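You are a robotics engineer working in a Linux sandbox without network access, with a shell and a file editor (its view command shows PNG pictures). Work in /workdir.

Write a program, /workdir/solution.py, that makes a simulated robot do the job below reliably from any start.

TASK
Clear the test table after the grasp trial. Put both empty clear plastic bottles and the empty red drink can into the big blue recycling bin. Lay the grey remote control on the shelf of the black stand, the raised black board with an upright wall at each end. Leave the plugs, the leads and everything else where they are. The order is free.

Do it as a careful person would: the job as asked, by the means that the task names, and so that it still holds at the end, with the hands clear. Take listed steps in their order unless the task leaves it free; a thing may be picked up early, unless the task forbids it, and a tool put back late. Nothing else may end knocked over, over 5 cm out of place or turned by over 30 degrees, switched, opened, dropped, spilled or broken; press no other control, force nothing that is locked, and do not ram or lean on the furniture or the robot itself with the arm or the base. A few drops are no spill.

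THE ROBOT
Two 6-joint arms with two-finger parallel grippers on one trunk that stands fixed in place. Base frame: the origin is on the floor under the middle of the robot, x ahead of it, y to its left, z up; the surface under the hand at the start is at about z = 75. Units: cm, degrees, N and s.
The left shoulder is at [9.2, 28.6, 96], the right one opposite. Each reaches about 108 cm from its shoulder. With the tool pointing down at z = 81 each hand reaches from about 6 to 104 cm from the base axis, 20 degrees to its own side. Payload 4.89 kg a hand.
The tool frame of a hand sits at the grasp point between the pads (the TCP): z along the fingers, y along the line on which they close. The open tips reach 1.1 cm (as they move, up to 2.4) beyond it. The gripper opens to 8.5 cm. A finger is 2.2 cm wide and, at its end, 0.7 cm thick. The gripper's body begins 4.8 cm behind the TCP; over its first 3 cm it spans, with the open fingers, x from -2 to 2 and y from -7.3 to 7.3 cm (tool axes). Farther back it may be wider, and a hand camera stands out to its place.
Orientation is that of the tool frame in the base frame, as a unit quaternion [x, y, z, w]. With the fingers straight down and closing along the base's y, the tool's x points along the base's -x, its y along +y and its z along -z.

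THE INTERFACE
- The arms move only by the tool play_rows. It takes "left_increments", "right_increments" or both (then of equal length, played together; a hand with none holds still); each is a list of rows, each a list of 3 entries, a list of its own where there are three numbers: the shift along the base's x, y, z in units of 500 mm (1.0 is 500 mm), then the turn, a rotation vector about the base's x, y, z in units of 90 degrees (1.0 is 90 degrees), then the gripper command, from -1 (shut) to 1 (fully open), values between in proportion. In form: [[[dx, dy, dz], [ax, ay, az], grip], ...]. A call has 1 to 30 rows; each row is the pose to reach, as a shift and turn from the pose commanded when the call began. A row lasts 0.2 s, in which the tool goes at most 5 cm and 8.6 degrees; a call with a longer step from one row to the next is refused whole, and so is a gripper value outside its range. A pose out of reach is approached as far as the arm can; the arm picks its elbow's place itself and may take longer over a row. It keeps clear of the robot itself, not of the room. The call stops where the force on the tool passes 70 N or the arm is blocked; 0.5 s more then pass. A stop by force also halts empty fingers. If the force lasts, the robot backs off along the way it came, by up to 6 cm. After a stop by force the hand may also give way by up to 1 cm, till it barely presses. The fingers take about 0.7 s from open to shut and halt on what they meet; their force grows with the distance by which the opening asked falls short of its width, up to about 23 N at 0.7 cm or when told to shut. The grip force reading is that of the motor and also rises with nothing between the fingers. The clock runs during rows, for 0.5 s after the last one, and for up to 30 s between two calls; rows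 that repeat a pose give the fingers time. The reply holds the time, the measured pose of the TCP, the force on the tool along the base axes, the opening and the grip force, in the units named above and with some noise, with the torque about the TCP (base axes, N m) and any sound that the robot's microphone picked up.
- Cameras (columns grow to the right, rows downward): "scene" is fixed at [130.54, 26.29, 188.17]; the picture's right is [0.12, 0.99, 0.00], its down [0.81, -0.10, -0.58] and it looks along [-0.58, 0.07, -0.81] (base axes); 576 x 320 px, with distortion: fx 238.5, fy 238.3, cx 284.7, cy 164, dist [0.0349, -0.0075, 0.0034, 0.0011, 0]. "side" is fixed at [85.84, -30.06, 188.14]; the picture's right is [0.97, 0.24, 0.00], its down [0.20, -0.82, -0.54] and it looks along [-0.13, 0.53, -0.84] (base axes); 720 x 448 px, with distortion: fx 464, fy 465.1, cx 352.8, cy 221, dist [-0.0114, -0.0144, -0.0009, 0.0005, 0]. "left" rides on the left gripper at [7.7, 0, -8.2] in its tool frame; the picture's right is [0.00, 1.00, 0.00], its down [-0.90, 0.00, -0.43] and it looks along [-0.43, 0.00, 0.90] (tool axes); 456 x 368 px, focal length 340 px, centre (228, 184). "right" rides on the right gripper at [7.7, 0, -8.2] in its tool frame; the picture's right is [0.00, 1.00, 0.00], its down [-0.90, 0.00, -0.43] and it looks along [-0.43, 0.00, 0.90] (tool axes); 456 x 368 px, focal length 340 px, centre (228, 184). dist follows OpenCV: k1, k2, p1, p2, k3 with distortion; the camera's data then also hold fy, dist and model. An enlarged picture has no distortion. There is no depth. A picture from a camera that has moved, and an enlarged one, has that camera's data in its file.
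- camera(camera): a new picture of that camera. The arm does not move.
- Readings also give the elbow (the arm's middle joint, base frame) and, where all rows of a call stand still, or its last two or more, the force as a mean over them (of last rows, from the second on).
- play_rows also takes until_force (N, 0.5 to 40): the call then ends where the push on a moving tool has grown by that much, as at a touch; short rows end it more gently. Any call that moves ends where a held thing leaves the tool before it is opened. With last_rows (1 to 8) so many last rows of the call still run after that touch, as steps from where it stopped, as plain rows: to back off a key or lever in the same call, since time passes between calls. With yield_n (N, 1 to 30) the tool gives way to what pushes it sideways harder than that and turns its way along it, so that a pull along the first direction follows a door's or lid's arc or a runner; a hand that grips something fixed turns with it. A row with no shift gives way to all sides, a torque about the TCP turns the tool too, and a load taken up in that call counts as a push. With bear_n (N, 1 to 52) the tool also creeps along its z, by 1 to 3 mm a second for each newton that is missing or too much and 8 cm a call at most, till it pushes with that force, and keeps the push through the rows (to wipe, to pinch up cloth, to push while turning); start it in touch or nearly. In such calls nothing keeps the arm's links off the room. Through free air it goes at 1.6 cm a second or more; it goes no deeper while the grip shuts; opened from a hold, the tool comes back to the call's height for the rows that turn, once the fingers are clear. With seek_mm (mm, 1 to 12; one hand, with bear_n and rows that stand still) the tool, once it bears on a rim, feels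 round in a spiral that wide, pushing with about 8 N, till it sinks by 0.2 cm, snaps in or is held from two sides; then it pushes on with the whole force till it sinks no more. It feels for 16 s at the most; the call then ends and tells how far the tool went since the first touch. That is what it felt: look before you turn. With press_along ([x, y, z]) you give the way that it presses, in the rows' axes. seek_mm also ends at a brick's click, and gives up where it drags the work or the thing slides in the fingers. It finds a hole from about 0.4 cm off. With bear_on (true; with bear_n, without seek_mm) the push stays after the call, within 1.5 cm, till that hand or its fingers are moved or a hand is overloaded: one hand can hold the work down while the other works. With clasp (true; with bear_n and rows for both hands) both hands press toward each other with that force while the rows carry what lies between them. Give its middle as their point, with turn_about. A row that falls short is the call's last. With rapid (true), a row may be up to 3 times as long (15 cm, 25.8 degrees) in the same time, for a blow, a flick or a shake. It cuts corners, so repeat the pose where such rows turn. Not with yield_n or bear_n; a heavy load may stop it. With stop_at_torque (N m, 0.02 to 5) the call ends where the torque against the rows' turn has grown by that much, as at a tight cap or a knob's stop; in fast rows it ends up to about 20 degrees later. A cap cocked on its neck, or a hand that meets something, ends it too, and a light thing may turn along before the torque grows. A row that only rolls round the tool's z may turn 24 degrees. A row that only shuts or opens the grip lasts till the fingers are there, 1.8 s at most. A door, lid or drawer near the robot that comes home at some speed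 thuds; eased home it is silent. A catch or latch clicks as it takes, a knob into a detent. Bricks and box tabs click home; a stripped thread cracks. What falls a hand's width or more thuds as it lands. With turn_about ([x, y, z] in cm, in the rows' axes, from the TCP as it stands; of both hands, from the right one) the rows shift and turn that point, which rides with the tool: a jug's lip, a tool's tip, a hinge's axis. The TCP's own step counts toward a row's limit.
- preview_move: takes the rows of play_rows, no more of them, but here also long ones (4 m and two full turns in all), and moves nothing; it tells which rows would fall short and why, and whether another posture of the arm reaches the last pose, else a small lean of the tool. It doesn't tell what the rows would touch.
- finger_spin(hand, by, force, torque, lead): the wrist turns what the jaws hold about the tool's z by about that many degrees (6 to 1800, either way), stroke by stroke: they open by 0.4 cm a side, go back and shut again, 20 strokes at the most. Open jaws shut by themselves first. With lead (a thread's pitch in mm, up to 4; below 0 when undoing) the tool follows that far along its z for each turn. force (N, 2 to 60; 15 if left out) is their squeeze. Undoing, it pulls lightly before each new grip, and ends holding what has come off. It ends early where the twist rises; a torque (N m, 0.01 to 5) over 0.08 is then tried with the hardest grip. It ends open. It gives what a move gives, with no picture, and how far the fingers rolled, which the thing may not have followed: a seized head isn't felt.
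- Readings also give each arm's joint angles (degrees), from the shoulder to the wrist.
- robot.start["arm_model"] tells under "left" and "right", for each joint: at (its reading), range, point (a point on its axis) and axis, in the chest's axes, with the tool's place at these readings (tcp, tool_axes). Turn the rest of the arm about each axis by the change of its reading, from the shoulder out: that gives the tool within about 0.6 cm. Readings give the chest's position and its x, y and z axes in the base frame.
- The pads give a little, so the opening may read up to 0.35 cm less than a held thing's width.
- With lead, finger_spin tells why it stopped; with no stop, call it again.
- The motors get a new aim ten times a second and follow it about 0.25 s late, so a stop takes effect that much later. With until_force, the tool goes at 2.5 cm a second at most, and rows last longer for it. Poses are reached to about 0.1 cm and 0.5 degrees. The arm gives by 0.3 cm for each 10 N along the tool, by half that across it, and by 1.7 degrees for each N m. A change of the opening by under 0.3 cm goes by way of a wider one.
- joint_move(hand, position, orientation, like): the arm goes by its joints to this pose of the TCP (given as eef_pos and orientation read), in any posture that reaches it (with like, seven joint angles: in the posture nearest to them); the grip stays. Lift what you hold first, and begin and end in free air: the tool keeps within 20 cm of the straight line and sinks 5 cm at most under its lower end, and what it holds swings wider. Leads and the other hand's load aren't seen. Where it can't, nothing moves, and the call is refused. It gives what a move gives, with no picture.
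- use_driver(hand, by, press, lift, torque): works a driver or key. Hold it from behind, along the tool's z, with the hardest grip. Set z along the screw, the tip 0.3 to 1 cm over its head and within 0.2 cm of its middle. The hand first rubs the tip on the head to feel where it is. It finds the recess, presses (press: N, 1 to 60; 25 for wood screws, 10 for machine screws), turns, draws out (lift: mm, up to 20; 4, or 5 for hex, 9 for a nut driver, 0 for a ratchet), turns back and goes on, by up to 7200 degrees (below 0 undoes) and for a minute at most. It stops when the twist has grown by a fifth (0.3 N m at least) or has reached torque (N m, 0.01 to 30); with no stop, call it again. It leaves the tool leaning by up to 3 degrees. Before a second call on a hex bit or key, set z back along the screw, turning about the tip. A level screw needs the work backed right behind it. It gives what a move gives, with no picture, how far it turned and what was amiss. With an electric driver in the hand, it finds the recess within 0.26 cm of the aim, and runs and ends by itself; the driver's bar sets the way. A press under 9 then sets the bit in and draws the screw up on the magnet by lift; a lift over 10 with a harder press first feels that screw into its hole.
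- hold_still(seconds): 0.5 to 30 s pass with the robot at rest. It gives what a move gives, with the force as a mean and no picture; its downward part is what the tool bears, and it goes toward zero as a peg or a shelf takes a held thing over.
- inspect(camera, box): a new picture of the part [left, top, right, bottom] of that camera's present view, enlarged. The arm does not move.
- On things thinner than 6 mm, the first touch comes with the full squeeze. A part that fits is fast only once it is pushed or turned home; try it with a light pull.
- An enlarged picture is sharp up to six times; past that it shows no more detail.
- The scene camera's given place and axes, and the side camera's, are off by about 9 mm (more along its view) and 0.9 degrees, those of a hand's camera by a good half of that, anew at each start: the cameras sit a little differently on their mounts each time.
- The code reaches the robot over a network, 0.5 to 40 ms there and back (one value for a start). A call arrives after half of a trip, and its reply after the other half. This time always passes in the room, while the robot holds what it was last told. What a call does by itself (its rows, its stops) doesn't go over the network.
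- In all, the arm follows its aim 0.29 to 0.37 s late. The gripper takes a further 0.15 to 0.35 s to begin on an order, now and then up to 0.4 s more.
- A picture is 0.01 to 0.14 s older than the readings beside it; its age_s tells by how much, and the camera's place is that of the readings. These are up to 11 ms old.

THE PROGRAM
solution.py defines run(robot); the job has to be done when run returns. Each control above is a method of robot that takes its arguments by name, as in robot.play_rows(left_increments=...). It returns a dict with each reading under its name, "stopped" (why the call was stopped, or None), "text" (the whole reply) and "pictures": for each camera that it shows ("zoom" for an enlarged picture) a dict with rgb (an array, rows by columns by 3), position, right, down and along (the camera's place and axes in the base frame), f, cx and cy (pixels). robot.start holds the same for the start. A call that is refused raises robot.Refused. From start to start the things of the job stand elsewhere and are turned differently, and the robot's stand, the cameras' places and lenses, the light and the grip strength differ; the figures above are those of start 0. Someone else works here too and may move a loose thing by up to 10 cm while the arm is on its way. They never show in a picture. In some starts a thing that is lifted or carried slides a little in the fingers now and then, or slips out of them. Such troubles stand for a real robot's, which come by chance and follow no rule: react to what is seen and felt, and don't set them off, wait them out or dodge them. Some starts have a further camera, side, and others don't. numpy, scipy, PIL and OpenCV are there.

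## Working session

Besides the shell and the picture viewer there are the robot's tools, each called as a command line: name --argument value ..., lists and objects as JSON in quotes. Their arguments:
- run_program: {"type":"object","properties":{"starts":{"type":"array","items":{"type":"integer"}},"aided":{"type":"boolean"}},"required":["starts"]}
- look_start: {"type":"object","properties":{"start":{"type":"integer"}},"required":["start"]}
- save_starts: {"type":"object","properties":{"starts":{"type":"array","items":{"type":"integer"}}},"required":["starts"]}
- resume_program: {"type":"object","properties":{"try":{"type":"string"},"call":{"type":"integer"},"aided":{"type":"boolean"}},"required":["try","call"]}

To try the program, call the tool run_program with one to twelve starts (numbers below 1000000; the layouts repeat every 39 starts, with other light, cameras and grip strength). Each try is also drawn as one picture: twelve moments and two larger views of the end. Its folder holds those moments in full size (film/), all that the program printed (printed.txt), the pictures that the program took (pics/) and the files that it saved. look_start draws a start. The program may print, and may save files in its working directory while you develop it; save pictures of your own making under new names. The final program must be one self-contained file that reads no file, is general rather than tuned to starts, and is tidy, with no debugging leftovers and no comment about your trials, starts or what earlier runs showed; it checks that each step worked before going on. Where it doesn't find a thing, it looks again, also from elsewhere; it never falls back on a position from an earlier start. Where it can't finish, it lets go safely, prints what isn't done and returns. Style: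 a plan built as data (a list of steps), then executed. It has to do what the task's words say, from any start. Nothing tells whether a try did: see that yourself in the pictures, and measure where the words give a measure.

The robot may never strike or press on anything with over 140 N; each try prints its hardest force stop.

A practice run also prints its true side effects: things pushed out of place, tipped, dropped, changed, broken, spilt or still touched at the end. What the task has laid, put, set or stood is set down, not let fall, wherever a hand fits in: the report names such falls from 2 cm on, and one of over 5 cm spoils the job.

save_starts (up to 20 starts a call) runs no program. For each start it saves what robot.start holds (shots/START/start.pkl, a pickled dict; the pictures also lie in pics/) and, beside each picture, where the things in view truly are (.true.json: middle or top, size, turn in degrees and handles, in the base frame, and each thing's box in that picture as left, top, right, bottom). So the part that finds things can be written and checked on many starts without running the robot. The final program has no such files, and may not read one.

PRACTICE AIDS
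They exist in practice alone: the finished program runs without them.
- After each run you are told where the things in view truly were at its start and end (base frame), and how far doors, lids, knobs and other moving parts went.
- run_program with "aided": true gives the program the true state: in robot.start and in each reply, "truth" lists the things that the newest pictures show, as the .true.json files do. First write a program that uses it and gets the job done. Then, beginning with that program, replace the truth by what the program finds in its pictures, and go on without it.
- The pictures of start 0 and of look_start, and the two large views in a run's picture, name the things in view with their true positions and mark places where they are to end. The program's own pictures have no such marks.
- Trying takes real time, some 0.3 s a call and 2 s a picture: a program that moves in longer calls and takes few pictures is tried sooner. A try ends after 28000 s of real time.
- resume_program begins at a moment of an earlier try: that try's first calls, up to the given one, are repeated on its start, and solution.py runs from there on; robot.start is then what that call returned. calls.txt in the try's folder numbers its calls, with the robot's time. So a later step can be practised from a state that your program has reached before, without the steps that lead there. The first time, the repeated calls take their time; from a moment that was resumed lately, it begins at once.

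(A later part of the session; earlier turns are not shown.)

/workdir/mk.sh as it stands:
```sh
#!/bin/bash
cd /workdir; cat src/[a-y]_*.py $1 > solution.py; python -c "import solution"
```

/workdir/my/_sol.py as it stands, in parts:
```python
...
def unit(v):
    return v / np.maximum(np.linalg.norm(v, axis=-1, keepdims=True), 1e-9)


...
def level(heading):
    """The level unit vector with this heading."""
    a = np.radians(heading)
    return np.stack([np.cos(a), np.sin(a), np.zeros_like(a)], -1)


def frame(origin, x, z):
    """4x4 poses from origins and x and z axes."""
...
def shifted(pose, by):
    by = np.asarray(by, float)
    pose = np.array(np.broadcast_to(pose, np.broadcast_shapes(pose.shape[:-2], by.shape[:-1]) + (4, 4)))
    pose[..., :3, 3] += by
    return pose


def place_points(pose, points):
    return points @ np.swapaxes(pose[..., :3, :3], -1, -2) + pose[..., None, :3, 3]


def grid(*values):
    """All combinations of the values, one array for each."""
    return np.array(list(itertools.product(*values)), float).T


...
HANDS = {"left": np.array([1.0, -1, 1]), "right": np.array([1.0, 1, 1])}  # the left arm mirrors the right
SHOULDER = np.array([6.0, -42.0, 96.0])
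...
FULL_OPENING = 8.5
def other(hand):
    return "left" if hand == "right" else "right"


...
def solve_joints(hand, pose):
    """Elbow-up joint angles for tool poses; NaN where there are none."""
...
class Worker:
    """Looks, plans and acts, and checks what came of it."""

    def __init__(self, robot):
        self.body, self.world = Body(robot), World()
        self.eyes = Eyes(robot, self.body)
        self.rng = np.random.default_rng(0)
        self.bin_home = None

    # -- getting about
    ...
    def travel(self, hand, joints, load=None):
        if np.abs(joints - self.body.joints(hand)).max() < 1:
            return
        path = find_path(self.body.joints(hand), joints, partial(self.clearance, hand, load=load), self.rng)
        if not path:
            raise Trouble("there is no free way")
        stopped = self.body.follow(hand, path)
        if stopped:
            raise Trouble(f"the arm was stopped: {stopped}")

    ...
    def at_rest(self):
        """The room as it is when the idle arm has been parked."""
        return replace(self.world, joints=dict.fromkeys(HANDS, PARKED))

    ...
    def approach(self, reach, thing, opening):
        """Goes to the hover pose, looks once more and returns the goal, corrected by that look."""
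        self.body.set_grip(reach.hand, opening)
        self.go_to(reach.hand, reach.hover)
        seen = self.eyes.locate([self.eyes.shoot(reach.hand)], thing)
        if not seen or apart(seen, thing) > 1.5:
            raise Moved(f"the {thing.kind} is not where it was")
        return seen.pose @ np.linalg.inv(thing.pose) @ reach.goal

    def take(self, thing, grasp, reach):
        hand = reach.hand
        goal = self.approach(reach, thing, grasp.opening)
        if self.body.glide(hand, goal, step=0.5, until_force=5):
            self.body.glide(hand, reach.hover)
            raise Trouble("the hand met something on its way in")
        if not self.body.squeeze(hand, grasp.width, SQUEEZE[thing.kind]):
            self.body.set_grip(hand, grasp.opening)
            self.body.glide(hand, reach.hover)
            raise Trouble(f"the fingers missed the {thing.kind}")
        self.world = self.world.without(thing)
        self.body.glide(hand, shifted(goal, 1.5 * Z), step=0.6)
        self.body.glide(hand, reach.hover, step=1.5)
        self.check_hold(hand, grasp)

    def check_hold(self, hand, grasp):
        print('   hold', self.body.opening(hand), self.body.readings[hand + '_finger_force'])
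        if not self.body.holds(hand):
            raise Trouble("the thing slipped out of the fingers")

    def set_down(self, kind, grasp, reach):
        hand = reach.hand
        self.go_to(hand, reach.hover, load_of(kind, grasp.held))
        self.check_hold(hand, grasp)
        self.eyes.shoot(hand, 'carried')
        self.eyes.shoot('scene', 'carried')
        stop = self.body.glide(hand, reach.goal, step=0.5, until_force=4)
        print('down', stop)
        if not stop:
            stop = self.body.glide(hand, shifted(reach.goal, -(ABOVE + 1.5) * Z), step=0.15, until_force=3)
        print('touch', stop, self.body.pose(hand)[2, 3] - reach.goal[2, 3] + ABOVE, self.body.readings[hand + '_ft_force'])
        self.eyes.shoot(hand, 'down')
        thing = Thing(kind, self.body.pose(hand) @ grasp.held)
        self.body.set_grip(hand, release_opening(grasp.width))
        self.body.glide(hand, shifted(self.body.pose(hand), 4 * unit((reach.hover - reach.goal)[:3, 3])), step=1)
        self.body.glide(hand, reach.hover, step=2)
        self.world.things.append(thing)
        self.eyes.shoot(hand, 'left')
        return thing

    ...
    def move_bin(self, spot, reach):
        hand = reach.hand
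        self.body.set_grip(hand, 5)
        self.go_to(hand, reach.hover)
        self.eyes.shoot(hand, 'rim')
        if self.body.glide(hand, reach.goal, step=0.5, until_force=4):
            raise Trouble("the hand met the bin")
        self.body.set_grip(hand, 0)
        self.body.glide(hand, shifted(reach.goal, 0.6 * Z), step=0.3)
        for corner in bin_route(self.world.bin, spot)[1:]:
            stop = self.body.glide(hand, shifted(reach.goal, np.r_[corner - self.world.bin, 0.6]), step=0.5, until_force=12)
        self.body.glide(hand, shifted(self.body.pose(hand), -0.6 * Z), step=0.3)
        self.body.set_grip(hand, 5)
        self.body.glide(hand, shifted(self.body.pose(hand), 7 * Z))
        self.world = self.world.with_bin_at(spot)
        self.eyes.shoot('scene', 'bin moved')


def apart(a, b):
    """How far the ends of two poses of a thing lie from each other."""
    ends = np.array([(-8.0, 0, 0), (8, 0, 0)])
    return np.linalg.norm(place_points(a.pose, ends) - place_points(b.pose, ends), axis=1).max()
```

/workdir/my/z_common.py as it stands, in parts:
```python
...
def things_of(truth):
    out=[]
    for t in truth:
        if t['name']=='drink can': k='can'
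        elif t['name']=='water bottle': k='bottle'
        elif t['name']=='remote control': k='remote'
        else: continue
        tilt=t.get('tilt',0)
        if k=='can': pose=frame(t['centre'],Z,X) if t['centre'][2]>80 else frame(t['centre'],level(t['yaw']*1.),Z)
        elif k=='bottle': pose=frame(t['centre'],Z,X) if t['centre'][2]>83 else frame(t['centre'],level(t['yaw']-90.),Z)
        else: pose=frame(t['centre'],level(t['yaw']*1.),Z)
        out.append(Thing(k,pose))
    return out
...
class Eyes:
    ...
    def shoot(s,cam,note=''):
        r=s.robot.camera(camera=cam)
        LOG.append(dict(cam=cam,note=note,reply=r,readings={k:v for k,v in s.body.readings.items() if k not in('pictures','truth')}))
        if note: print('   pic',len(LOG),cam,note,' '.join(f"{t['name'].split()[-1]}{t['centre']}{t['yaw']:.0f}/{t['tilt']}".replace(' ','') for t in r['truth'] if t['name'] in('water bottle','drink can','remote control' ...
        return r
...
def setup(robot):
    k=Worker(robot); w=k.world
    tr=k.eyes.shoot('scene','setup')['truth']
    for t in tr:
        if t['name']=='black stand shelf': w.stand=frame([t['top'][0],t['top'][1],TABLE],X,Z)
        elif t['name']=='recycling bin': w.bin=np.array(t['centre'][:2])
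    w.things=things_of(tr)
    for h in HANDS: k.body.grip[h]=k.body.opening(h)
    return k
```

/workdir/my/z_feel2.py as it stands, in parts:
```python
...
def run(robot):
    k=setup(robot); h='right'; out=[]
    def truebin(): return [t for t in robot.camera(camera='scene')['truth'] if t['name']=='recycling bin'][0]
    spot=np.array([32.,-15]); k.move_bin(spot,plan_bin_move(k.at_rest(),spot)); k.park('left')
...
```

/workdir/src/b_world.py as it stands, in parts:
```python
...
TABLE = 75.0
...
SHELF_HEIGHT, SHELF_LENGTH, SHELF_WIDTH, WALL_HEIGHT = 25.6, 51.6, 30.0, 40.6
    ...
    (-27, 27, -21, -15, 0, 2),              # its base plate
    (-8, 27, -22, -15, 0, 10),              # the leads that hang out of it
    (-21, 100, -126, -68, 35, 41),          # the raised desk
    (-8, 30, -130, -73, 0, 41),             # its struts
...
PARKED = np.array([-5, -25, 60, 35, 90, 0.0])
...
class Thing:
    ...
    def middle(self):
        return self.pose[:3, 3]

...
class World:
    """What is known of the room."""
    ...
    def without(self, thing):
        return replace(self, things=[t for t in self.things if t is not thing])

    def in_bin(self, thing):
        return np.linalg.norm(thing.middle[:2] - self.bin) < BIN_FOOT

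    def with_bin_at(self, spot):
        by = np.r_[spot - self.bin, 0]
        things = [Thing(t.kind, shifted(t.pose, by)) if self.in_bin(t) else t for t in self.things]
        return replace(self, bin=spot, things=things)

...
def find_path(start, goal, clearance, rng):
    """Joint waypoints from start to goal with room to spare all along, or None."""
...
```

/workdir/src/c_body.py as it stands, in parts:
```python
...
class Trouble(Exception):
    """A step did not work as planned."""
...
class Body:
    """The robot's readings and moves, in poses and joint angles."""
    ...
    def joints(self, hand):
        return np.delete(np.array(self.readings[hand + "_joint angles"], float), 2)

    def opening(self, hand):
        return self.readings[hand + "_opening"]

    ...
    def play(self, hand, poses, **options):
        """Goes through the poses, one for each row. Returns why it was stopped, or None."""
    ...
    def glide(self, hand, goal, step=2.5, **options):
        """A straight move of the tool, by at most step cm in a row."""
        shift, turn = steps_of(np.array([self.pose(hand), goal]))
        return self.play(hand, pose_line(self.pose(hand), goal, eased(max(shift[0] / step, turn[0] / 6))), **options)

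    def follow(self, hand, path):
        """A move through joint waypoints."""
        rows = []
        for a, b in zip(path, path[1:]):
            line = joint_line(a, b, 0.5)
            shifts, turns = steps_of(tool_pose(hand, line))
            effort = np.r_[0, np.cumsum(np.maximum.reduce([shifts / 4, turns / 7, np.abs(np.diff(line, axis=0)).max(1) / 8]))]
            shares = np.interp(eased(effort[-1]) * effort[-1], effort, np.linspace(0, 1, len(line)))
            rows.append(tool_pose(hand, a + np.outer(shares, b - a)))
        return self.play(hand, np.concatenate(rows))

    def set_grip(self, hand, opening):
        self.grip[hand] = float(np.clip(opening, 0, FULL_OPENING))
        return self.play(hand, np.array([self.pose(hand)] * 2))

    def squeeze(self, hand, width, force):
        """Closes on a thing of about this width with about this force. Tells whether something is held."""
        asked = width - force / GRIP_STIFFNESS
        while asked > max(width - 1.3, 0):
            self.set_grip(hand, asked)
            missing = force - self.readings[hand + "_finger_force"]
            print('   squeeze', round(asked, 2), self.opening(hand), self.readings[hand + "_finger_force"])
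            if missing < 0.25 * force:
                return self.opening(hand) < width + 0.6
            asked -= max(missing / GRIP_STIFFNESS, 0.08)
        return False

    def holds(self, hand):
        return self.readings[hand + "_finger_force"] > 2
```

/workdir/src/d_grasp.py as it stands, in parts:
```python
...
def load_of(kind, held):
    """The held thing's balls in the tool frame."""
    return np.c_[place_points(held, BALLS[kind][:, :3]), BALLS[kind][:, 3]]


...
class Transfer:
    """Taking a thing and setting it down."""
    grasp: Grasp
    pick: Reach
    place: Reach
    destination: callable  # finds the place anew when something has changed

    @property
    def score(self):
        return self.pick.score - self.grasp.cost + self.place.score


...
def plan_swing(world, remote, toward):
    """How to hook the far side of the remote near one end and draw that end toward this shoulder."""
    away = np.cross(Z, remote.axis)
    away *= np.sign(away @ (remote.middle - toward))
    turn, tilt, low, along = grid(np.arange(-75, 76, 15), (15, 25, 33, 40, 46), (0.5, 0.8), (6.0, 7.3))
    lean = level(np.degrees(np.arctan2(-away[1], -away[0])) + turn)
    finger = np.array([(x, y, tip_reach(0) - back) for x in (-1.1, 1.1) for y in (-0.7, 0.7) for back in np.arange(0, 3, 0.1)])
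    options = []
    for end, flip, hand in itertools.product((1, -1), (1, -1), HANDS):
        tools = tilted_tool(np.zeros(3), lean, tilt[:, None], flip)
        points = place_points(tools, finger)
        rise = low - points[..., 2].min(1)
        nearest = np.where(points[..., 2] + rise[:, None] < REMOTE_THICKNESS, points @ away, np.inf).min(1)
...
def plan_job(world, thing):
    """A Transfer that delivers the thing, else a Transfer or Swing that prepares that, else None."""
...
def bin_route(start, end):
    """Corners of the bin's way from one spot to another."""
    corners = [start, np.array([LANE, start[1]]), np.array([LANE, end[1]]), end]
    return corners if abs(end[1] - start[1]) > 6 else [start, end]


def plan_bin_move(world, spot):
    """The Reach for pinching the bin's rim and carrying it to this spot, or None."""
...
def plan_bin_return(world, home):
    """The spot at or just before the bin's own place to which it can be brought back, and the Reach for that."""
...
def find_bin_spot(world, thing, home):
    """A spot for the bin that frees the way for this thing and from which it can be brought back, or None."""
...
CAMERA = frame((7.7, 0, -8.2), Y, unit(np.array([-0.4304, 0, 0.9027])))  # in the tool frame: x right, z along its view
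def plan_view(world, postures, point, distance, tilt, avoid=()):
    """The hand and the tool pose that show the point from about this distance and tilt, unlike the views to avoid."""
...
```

```bash
cd /workdir; python - <<'E'
s=open('src/b_world.py').read()
s=s.replace("    (-8, 27, -22, -15, 0, 10),              # the leads that hang out of it\n","    (-8, 27, -19, -15, 0, 9),               # the leads that hang out of it\n    (-8, 27, -22, -15, 0, 5),\n")
open('src/b_world.py','w').write(s)
s=open('src/d_grasp.py').read()
s=s.replace("grid(np.arange(-75, 76, 15), (15, 25, 33, 40, 46), (0.5, 0.8), (6.0, 7.3))","grid(np.arange(-72, 73, 8), (15, 25, 33, 40, 46), (0.5,), (6.0, 6.7, 7.3))")
open('src/d_grasp.py','w').write(s)
E
cat > src/f_work.py <<'E'


# ---------------------------------------------------------------- the work

SQUEEZE = {"bottle": 11, "can": 9, "remote": 16}  # N; empty bottles and cans are easily crushed
VANTAGE_POINTS = np.array([(-14, -44, 0), (-52, -44, 0), (-50, -4, 0), (-50, 32, 0), (8, -44, 0), (-58, -84, 0), (0, 0, 25),
                           (-60, 64, 0), (-4, 34, 0)], float)  # from the foot of the stand's middle


class Moved(Trouble):
    """A thing is not where the plan had it."""


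def apart(a, b):
    """How far the ends of two poses of a thing lie from each other."""
    ends = np.array([(-8.0, 0, 0), (8, 0, 0)])
    return np.linalg.norm(place_points(a.pose, ends) - place_points(b.pose, ends), axis=1).max()


class Worker:
    """Looks, plans and acts, and checks what came of it."""

    def __init__(self, robot):
        self.body, self.world = Body(robot), World()
        self.eyes = Eyes(robot, self.body)
        self.rng = np.random.default_rng(0)
        self.bin_home = None

    # -- getting about

    def clearance(self, hand, joints, load=None):
        self.world.joints = {name: self.body.joints(name) for name in HANDS}
        return self.world.clearance(hand, joints, self.body.opening(hand), load)

    def at_rest(self):
        """The room as it is when the idle arm has been parked."""
        return replace(self.world, joints=dict.fromkeys(HANDS, PARKED))

    def travel(self, hand, joints, load=None):
        if np.abs(joints - self.body.joints(hand)).max() < 1:
            return
        path = find_path(self.body.joints(hand), joints, partial(self.clearance, hand, load=load), self.rng)
        if not path:
            raise Trouble("there is no free way")
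        stopped = self.body.follow(hand, path)
        if stopped:
            raise Trouble(stopped)

    def park(self, hand):
        if np.abs(PARKED - self.body.joints(hand)).max() > 3:
            self.travel(hand, PARKED)

    def go_to(self, hand, pose, load=None):
        self.park(other(hand))
        self.travel(hand, solve_joints(hand, pose), load)

    # -- looking

    def look_at(self, point, distance, tilt=0, hands=HANDS, avoid=()):
        """A view of the point by a hand's camera, or None where no hand gets one."""
        found = plan_view(self.at_rest(), {hand: self.body.joints(hand) for hand in hands}, point, distance, tilt, avoid)
        if not found:
            return None
        hand, pose = found
        self.body.set_grip(hand, FULL_OPENING)
        self.go_to(hand, pose)
        return self.eyes.shoot(hand)

    def notice(self, view):
        """Adds the loose things that this view shows for the first time."""
        for thing in self.eyes.detect(view, self.world):
            if not any(t.kind == thing.kind and np.linalg.norm(t.middle - thing.middle) < 6 for t in self.world.things):
                self.world.things.append(thing)

    def waiting(self, kind):
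        """The things of this kind that are not yet in their place, the nearest first."""
        return sorted((t for t in self.world.things if t.kind == kind and not self.world.in_place(t)), key=lambda t: t.middle[0])

    def search(self, found, first=None):
        """Looks the table over, beginning around the point first, until found() is true."""
        points = place_points(self.world.stand, VANTAGE_POINTS)
        if first is not None:
            points = [first, *sorted(points, key=lambda point: np.linalg.norm(point - first))]
        for tilt in (12, 36):
            for point in points:
                if found():
                    return
                view = self.look_at(point, 52, tilt)
                if view:
                    self.notice(view)

    def examine(self, thing):
        """Measures the thing's pose from close by. Raises Moved when it is gone."""
        view = self.look_at(thing.middle, 32, 36 if thing.standing else 0)
        seen = view and self.eyes.locate([view], thing)
        if not seen:
            self.world = self.world.without(thing)
            if view:
                self.notice(view)
            raise Moved(f"the {thing.kind} is not where it was")
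        thing.pose = seen.pose

    def check_bin(self):
        """Tells whether the bin has been moved, and keeps track of it."""
        spot = self.eyes.track_bin(self.world)
        moved = np.linalg.norm(spot - self.world.bin) > 0.8
        if moved:
            print('BIN MOVED', self.world.bin, spot)
            self.world = self.world.with_bin_at(spot)
        return moved

    # -- handling

    def approach(self, thing, reach):
        """Goes to the hover pose, makes sure that the thing is still there and goes in."""
        self.body.set_grip(reach.hand, reach.opening)
        self.go_to(reach.hand, reach.hover)
        seen = self.eyes.locate([self.eyes.shoot(reach.hand, 'hover')], thing)
        if not seen or apart(seen, thing) > 0.8:
            raise Moved(f"the {thing.kind} is not where it was")
        if self.body.glide(reach.hand, reach.goal, step=0.5, until_force=4):
            self.body.glide(reach.hand, reach.hover)
            raise Trouble("the hand met something on its way in")

    def take(self, thing, grasp, reach):
        hand = reach.hand
        self.approach(thing, reach)
        if not self.body.squeeze(hand, grasp.width, SQUEEZE[thing.kind]):
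            self.body.set_grip(hand, reach.opening)
            self.body.glide(hand, reach.hover)
            raise Trouble(f"the fingers missed the {thing.kind}")
        self.world = self.world.without(thing)
        self.body.glide(hand, shifted(reach.goal, 1.5 * Z), step=0.6)
        self.body.glide(hand, reach.hover, step=1.5)
        self.check_hold(hand)
        self.eyes.shoot(hand, 'lifted')

    def check_hold(self, hand):
        if not self.body.holds(hand):
            raise Trouble("the thing slipped out of the fingers")

    def set_down(self, kind, transfer):
        hand, reach, held, tried = transfer.place.hand, transfer.place, transfer.grasp.held, []
        for _ in range(6):
            self.go_to(hand, reach.hover, load_of(kind, held))
            self.check_hold(hand)
            seen = self.eyes.in_hand(self.eyes.shoot(hand, 'carried'), kind, held)
            slid = apart(Thing(kind, seen), Thing(kind, held)) > 0.8
            if slid:
                print('SLID', np.linalg.inv(held) @ seen)
                held = seen
            if not (self.check_bin() or slid):
                short = self.lower(reach)
                self.check_hold(hand)
                if short < 2.5 or len(tried) > 2:
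                    break
                tried.append((reach.goal @ held)[:3, 3])
                self.body.glide(hand, reach.hover)
            reach = transfer.destination(self.at_rest(), hand, kind, held, transfer.grasp.width, tried=tried) or reach
        else:
            raise Trouble(f"found no place for the {kind}")
        self.eyes.shoot(hand, 'down')
        self.world.things.append(Thing(kind, self.body.pose(hand) @ held))
        self.body.set_grip(hand, reach.opening)
        self.body.glide(hand, shifted(self.body.pose(hand), 4 * unit((reach.hover - reach.goal)[:3, 3])), step=1)
        self.body.glide(hand, reach.hover, step=2)
        self.eyes.shoot(hand, 'left')

    def lower(self, reach):
        """Lowers the held thing until it touches. Returns how far short of the goal that was."""
        hand = reach.hand
        stop = self.body.glide(hand, shifted(reach.goal, 1.5 * Z), step=0.5, until_force=4)
        if not stop:
            stop = self.body.glide(hand, shifted(reach.goal, -0.8 * Z), step=0.15, until_force=2.5)
        short = self.body.pose(hand)[2, 3] - reach.goal[2, 3]
        print('   touch', round(short, 2), stop and stop[:70], self.body.readings[hand + '_ft_force'])
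        return short

    def swing(self, remote, swing):
        hand = swing.reach.hand
        self.approach(remote, swing.reach)
        stop = self.body.glide(hand, shifted(swing.reach.goal, swing.stroke), step=0.5, until_force=10)
        print('   swing', stop, self.body.readings[hand + '_ft_force'], 'expect', swing.outcome[:2, 3].round(1), np.degrees(np.arctan2(swing.outcome[1, 0], swing.outcome[0, 0])).round())
        self.body.glide(hand, shifted(self.body.pose(hand), -0.08 * swing.stroke), step=1)
        self.body.glide(hand, shifted(self.body.pose(hand), 6 * Z))
        remote.pose = swing.outcome

    def move_bin(self, spot, reach):
        hand = reach.hand
        self.body.set_grip(hand, reach.opening)
        self.go_to(hand, reach.hover)
        self.eyes.shoot(hand, 'rim')
        if self.check_bin():
            raise Moved("the bin is not where it was")
        if self.body.glide(hand, reach.goal, step=0.5, until_force=4):
            self.body.glide(hand, reach.hover)
            raise Trouble("the hand met the bin")
        self.body.set_grip(hand, 0)
        self.body.glide(hand, shifted(reach.goal, 0.6 * Z), step=0.3)
        for corner in bin_route(self.world.bin, spot)[1:]:
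            if self.body.glide(hand, shifted(reach.goal, np.r_[corner - self.world.bin, 0.6]), step=0.5, until_force=10):
                break
        self.body.glide(hand, shifted(self.body.pose(hand), -0.6 * Z), step=0.3)
        self.world = self.world.with_bin_at(self.world.bin + (self.body.pose(hand) - reach.goal)[:2, 3])
        self.body.set_grip(hand, reach.opening)
        self.body.glide(hand, shifted(self.body.pose(hand), 7 * Z))
        self.check_bin()

    # -- the steps of the job

    def advance(self, kind, first):
        """One move toward bringing a thing of this kind to its place."""
        self.search(lambda: self.waiting(kind), first)
        if not self.waiting(kind):
            return
        thing = self.waiting(kind)[0]
        self.last = thing.middle
        self.check_bin()
        self.examine(thing)
        move = plan_job(self.at_rest(), thing)
        print(kind, type(move).__name__, 'relay' if isinstance(getattr(move, 'destination', 0), partial) else '', thing.middle.round(1), self.body.readings['time_s'])
        if isinstance(move, Swing):
            self.swing(thing, move)
        elif move:
            self.take(thing, move.grasp, move.pick)
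            self.set_down(kind, move)
        else:
            spot = find_bin_spot(self.at_rest(), thing, self.bin_home)
            if spot is None:
                raise Trouble(f"the {kind} is out of reach")
            self.move_bin(spot, plan_bin_move(self.at_rest(), spot))

    def deliver(self, kind, count):
        """Works until so many things of this kind are in their place."""
        self.last = None
        for _ in range(8):
            if sum(t.kind == kind and self.world.in_place(t) for t in self.world.things) >= count:
                return
            try:
                self.advance(kind, self.last)
            except Trouble as trouble:
                print(f"{kind}: {trouble}", self.body.readings['time_s'])
                self.eyes.shoot('scene', 'trouble')
E
python - <<'E'
s=open('/workdir/src/b_world.py').read()
s=s.replace('''    def with_bin_at(''','''    def on_shelf(self, thing):
        x, y, height = np.linalg.solve(self.stand, np.r_[thing.middle, 1])[:3]
        return abs(x) < SHELF_LENGTH / 2 - 3 and abs(y) < SHELF_WIDTH / 2 - 3 and height > SHELF_HEIGHT

    def in_place(self, thing):
        return self.on_shelf(thing) if thing.kind == "remote" else self.in_bin(thing)

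    def with_bin_at(''')
open('/workdir/src/b_world.py','w').write(s)
s=open('/workdir/src/c_body.py').read()
s=s.replace("        return self.play(hand, np.concatenate(rows))","        return self.play(hand, np.concatenate(rows + [rows[-1][-1:]] * 2))")
s=s.replace("""        self.grip[hand] = float(np.clip(opening, 0, FULL_OPENING))
        return self.play(hand, np.array([self.pose(hand)] * 2))""","""        if opening != self.grip[hand]:
            self.grip[hand] = float(opening)
            self.play(hand, np.array([self.pose(hand)] * 2))""")
s=s.replace("            print('   squeeze', round(asked, 2), self.opening(hand), self.readings[hand + \"_finger_force\"])\n","")
open('/workdir/src/c_body.py','w').write(s)
E
cat > my/z_aided.py <<'E'


import pickle, time
KINDS={'drink can':'can','water bottle':'bottle','remote control':'remote'}
def things_of(truth):
    out=[]
    caps=[np.array(t['centre']) for t in truth if t['name']=='bottle cap']
    for t in truth:
        k=KINDS.get(t['name'])
        if not k: continue
        c=np.array(t['centre'])
        if k=='can': pose=frame(c,Z,X) if t['tilt']<30 or t['tilt']>150 else frame(c,level(t['yaw']-90.),Z)
        elif k=='bottle':
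            pose=frame(c,Z,X) if t['tilt']<30 else frame(c,level(t['yaw']-90.),Z)
        else: pose=frame(c,level(t['yaw']*1.),Z)
        out.append(Thing(k,pose))
    return out
LOG=[]
def brief(truth): return ' '.join(f"{t['name'].split()[-1]}{t['centre']}{t['yaw']:.0f}/{t['tilt']}".replace(' ','') for t in truth if t['name'] in(*KINDS,'recycling bin'))
class Eyes:
    def __init__(s,robot,body): s.robot,s.body,s.seen=robot,body,set()
    def shoot(s,cam,note=''):
        r=s.robot.camera(camera=cam)
        LOG.append(dict(cam=cam,note=note,reply=r,readings={k:v for k,v in s.body.readings.items() if k not in('pictures','truth')}))
        new=[x for x in brief(r['truth']).split() if x not in s.seen]; s.seen|=set(new)
        if new: print('      pic',len(LOG),cam,note,*new)
        return r
    def detect(s,view,world): return [t for t in things_of(view['truth']) if not world.in_bin(t)]
    def locate(s,views,thing):
        c=[t for v in views for t in things_of(v['truth']) if t.kind==thing.kind and np.linalg.norm(t.middle-thing.middle)<4]
        if not c: return None
        t=c[0]
        if t.standing and thing.standing: return Thing(t.kind,shifted(thing.pose,t.middle-thing.middle))
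        return t
    def track_bin(s,world):
        return np.array([t for t in s.shoot('scene')['truth'] if t['name']=='recycling bin'][0]['centre'][:2])
    def in_hand(s,view,kind,held):
        tool=s.body.pose(LOG[-1]['cam']); exp=tool@held
        t=min([t for t in view['truth'] if KINDS.get(t['name'])==kind],key=lambda t:np.linalg.norm(t['centre']-exp[:3,3]))
        d=(np.linalg.inv(tool)@np.r_[t['centre'],1])[:3]-held[:3,3]
        print('   in hand',d.round(1),'tilt',t['tilt'],'held',held[:3,3].round(1),s.body.readings[LOG[-1]['cam']+'_finger_force'])
        return held
def run(robot):
    k=Worker(robot); w=k.world
    for t in robot.start['truth']:
        if t['name']=='black stand shelf': w.stand=frame([t['top'][0],t['top'][1],TABLE],X,Z)
        elif t['name']=='recycling bin': w.bin=np.array(t['centre'][:2])
    w.things=things_of(robot.start['truth']); k.bin_home=w.bin
    try:
        k.eyes.shoot('scene','start')
        for h in HANDS: k.park(h)
        k.eyes.shoot('scene','parked')
        for h in HANDS:
            k.eyes.shoot(h,'parked'); seen=[]
            pts=place_points(w.stand,np.array([(-28,-46,0),(-38,38,0.)]))
            p=min(pts,key=lambda p:np.linalg.norm(p-SHOULDER*HANDS[h]))
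            for i in range(3):
                v=k.look_at(p,45,24,[h],seen); LOG[-1]['note']='calib'; seen.append(k.body.pose(h)@CAMERA); k.notice(v)
        k.search(lambda:len(k.world.things)>=4)
        for kind,n in(('can',1),('bottle',1),('bottle',2),('remote',1)): k.deliver(kind,n)
        if np.linalg.norm(k.world.bin-k.bin_home)>2: k.move_bin(*plan_bin_return(k.at_rest(),k.bin_home))
        k.look_at([t for t in k.world.things if t.kind=='remote'][0].middle,35); LOG[-1]['note']='shelf'
        k.look_at(np.r_[k.world.bin,90],40); LOG[-1]['note']='bin'
        for h in HANDS: k.park(h)
    except Trouble as e:
        print('TROUBLE',e,k.body.readings['text']); k.eyes.shoot('scene','trouble')
    finally:
        print([l for l in k.body.readings['text'].split('\n') if 'so far' in l])
        pickle.dump(LOG,open('log.pkl','wb'))
E
rm src/z_aided.py; ./mk.sh my/z_aided.py
```

```text
(no output)
```

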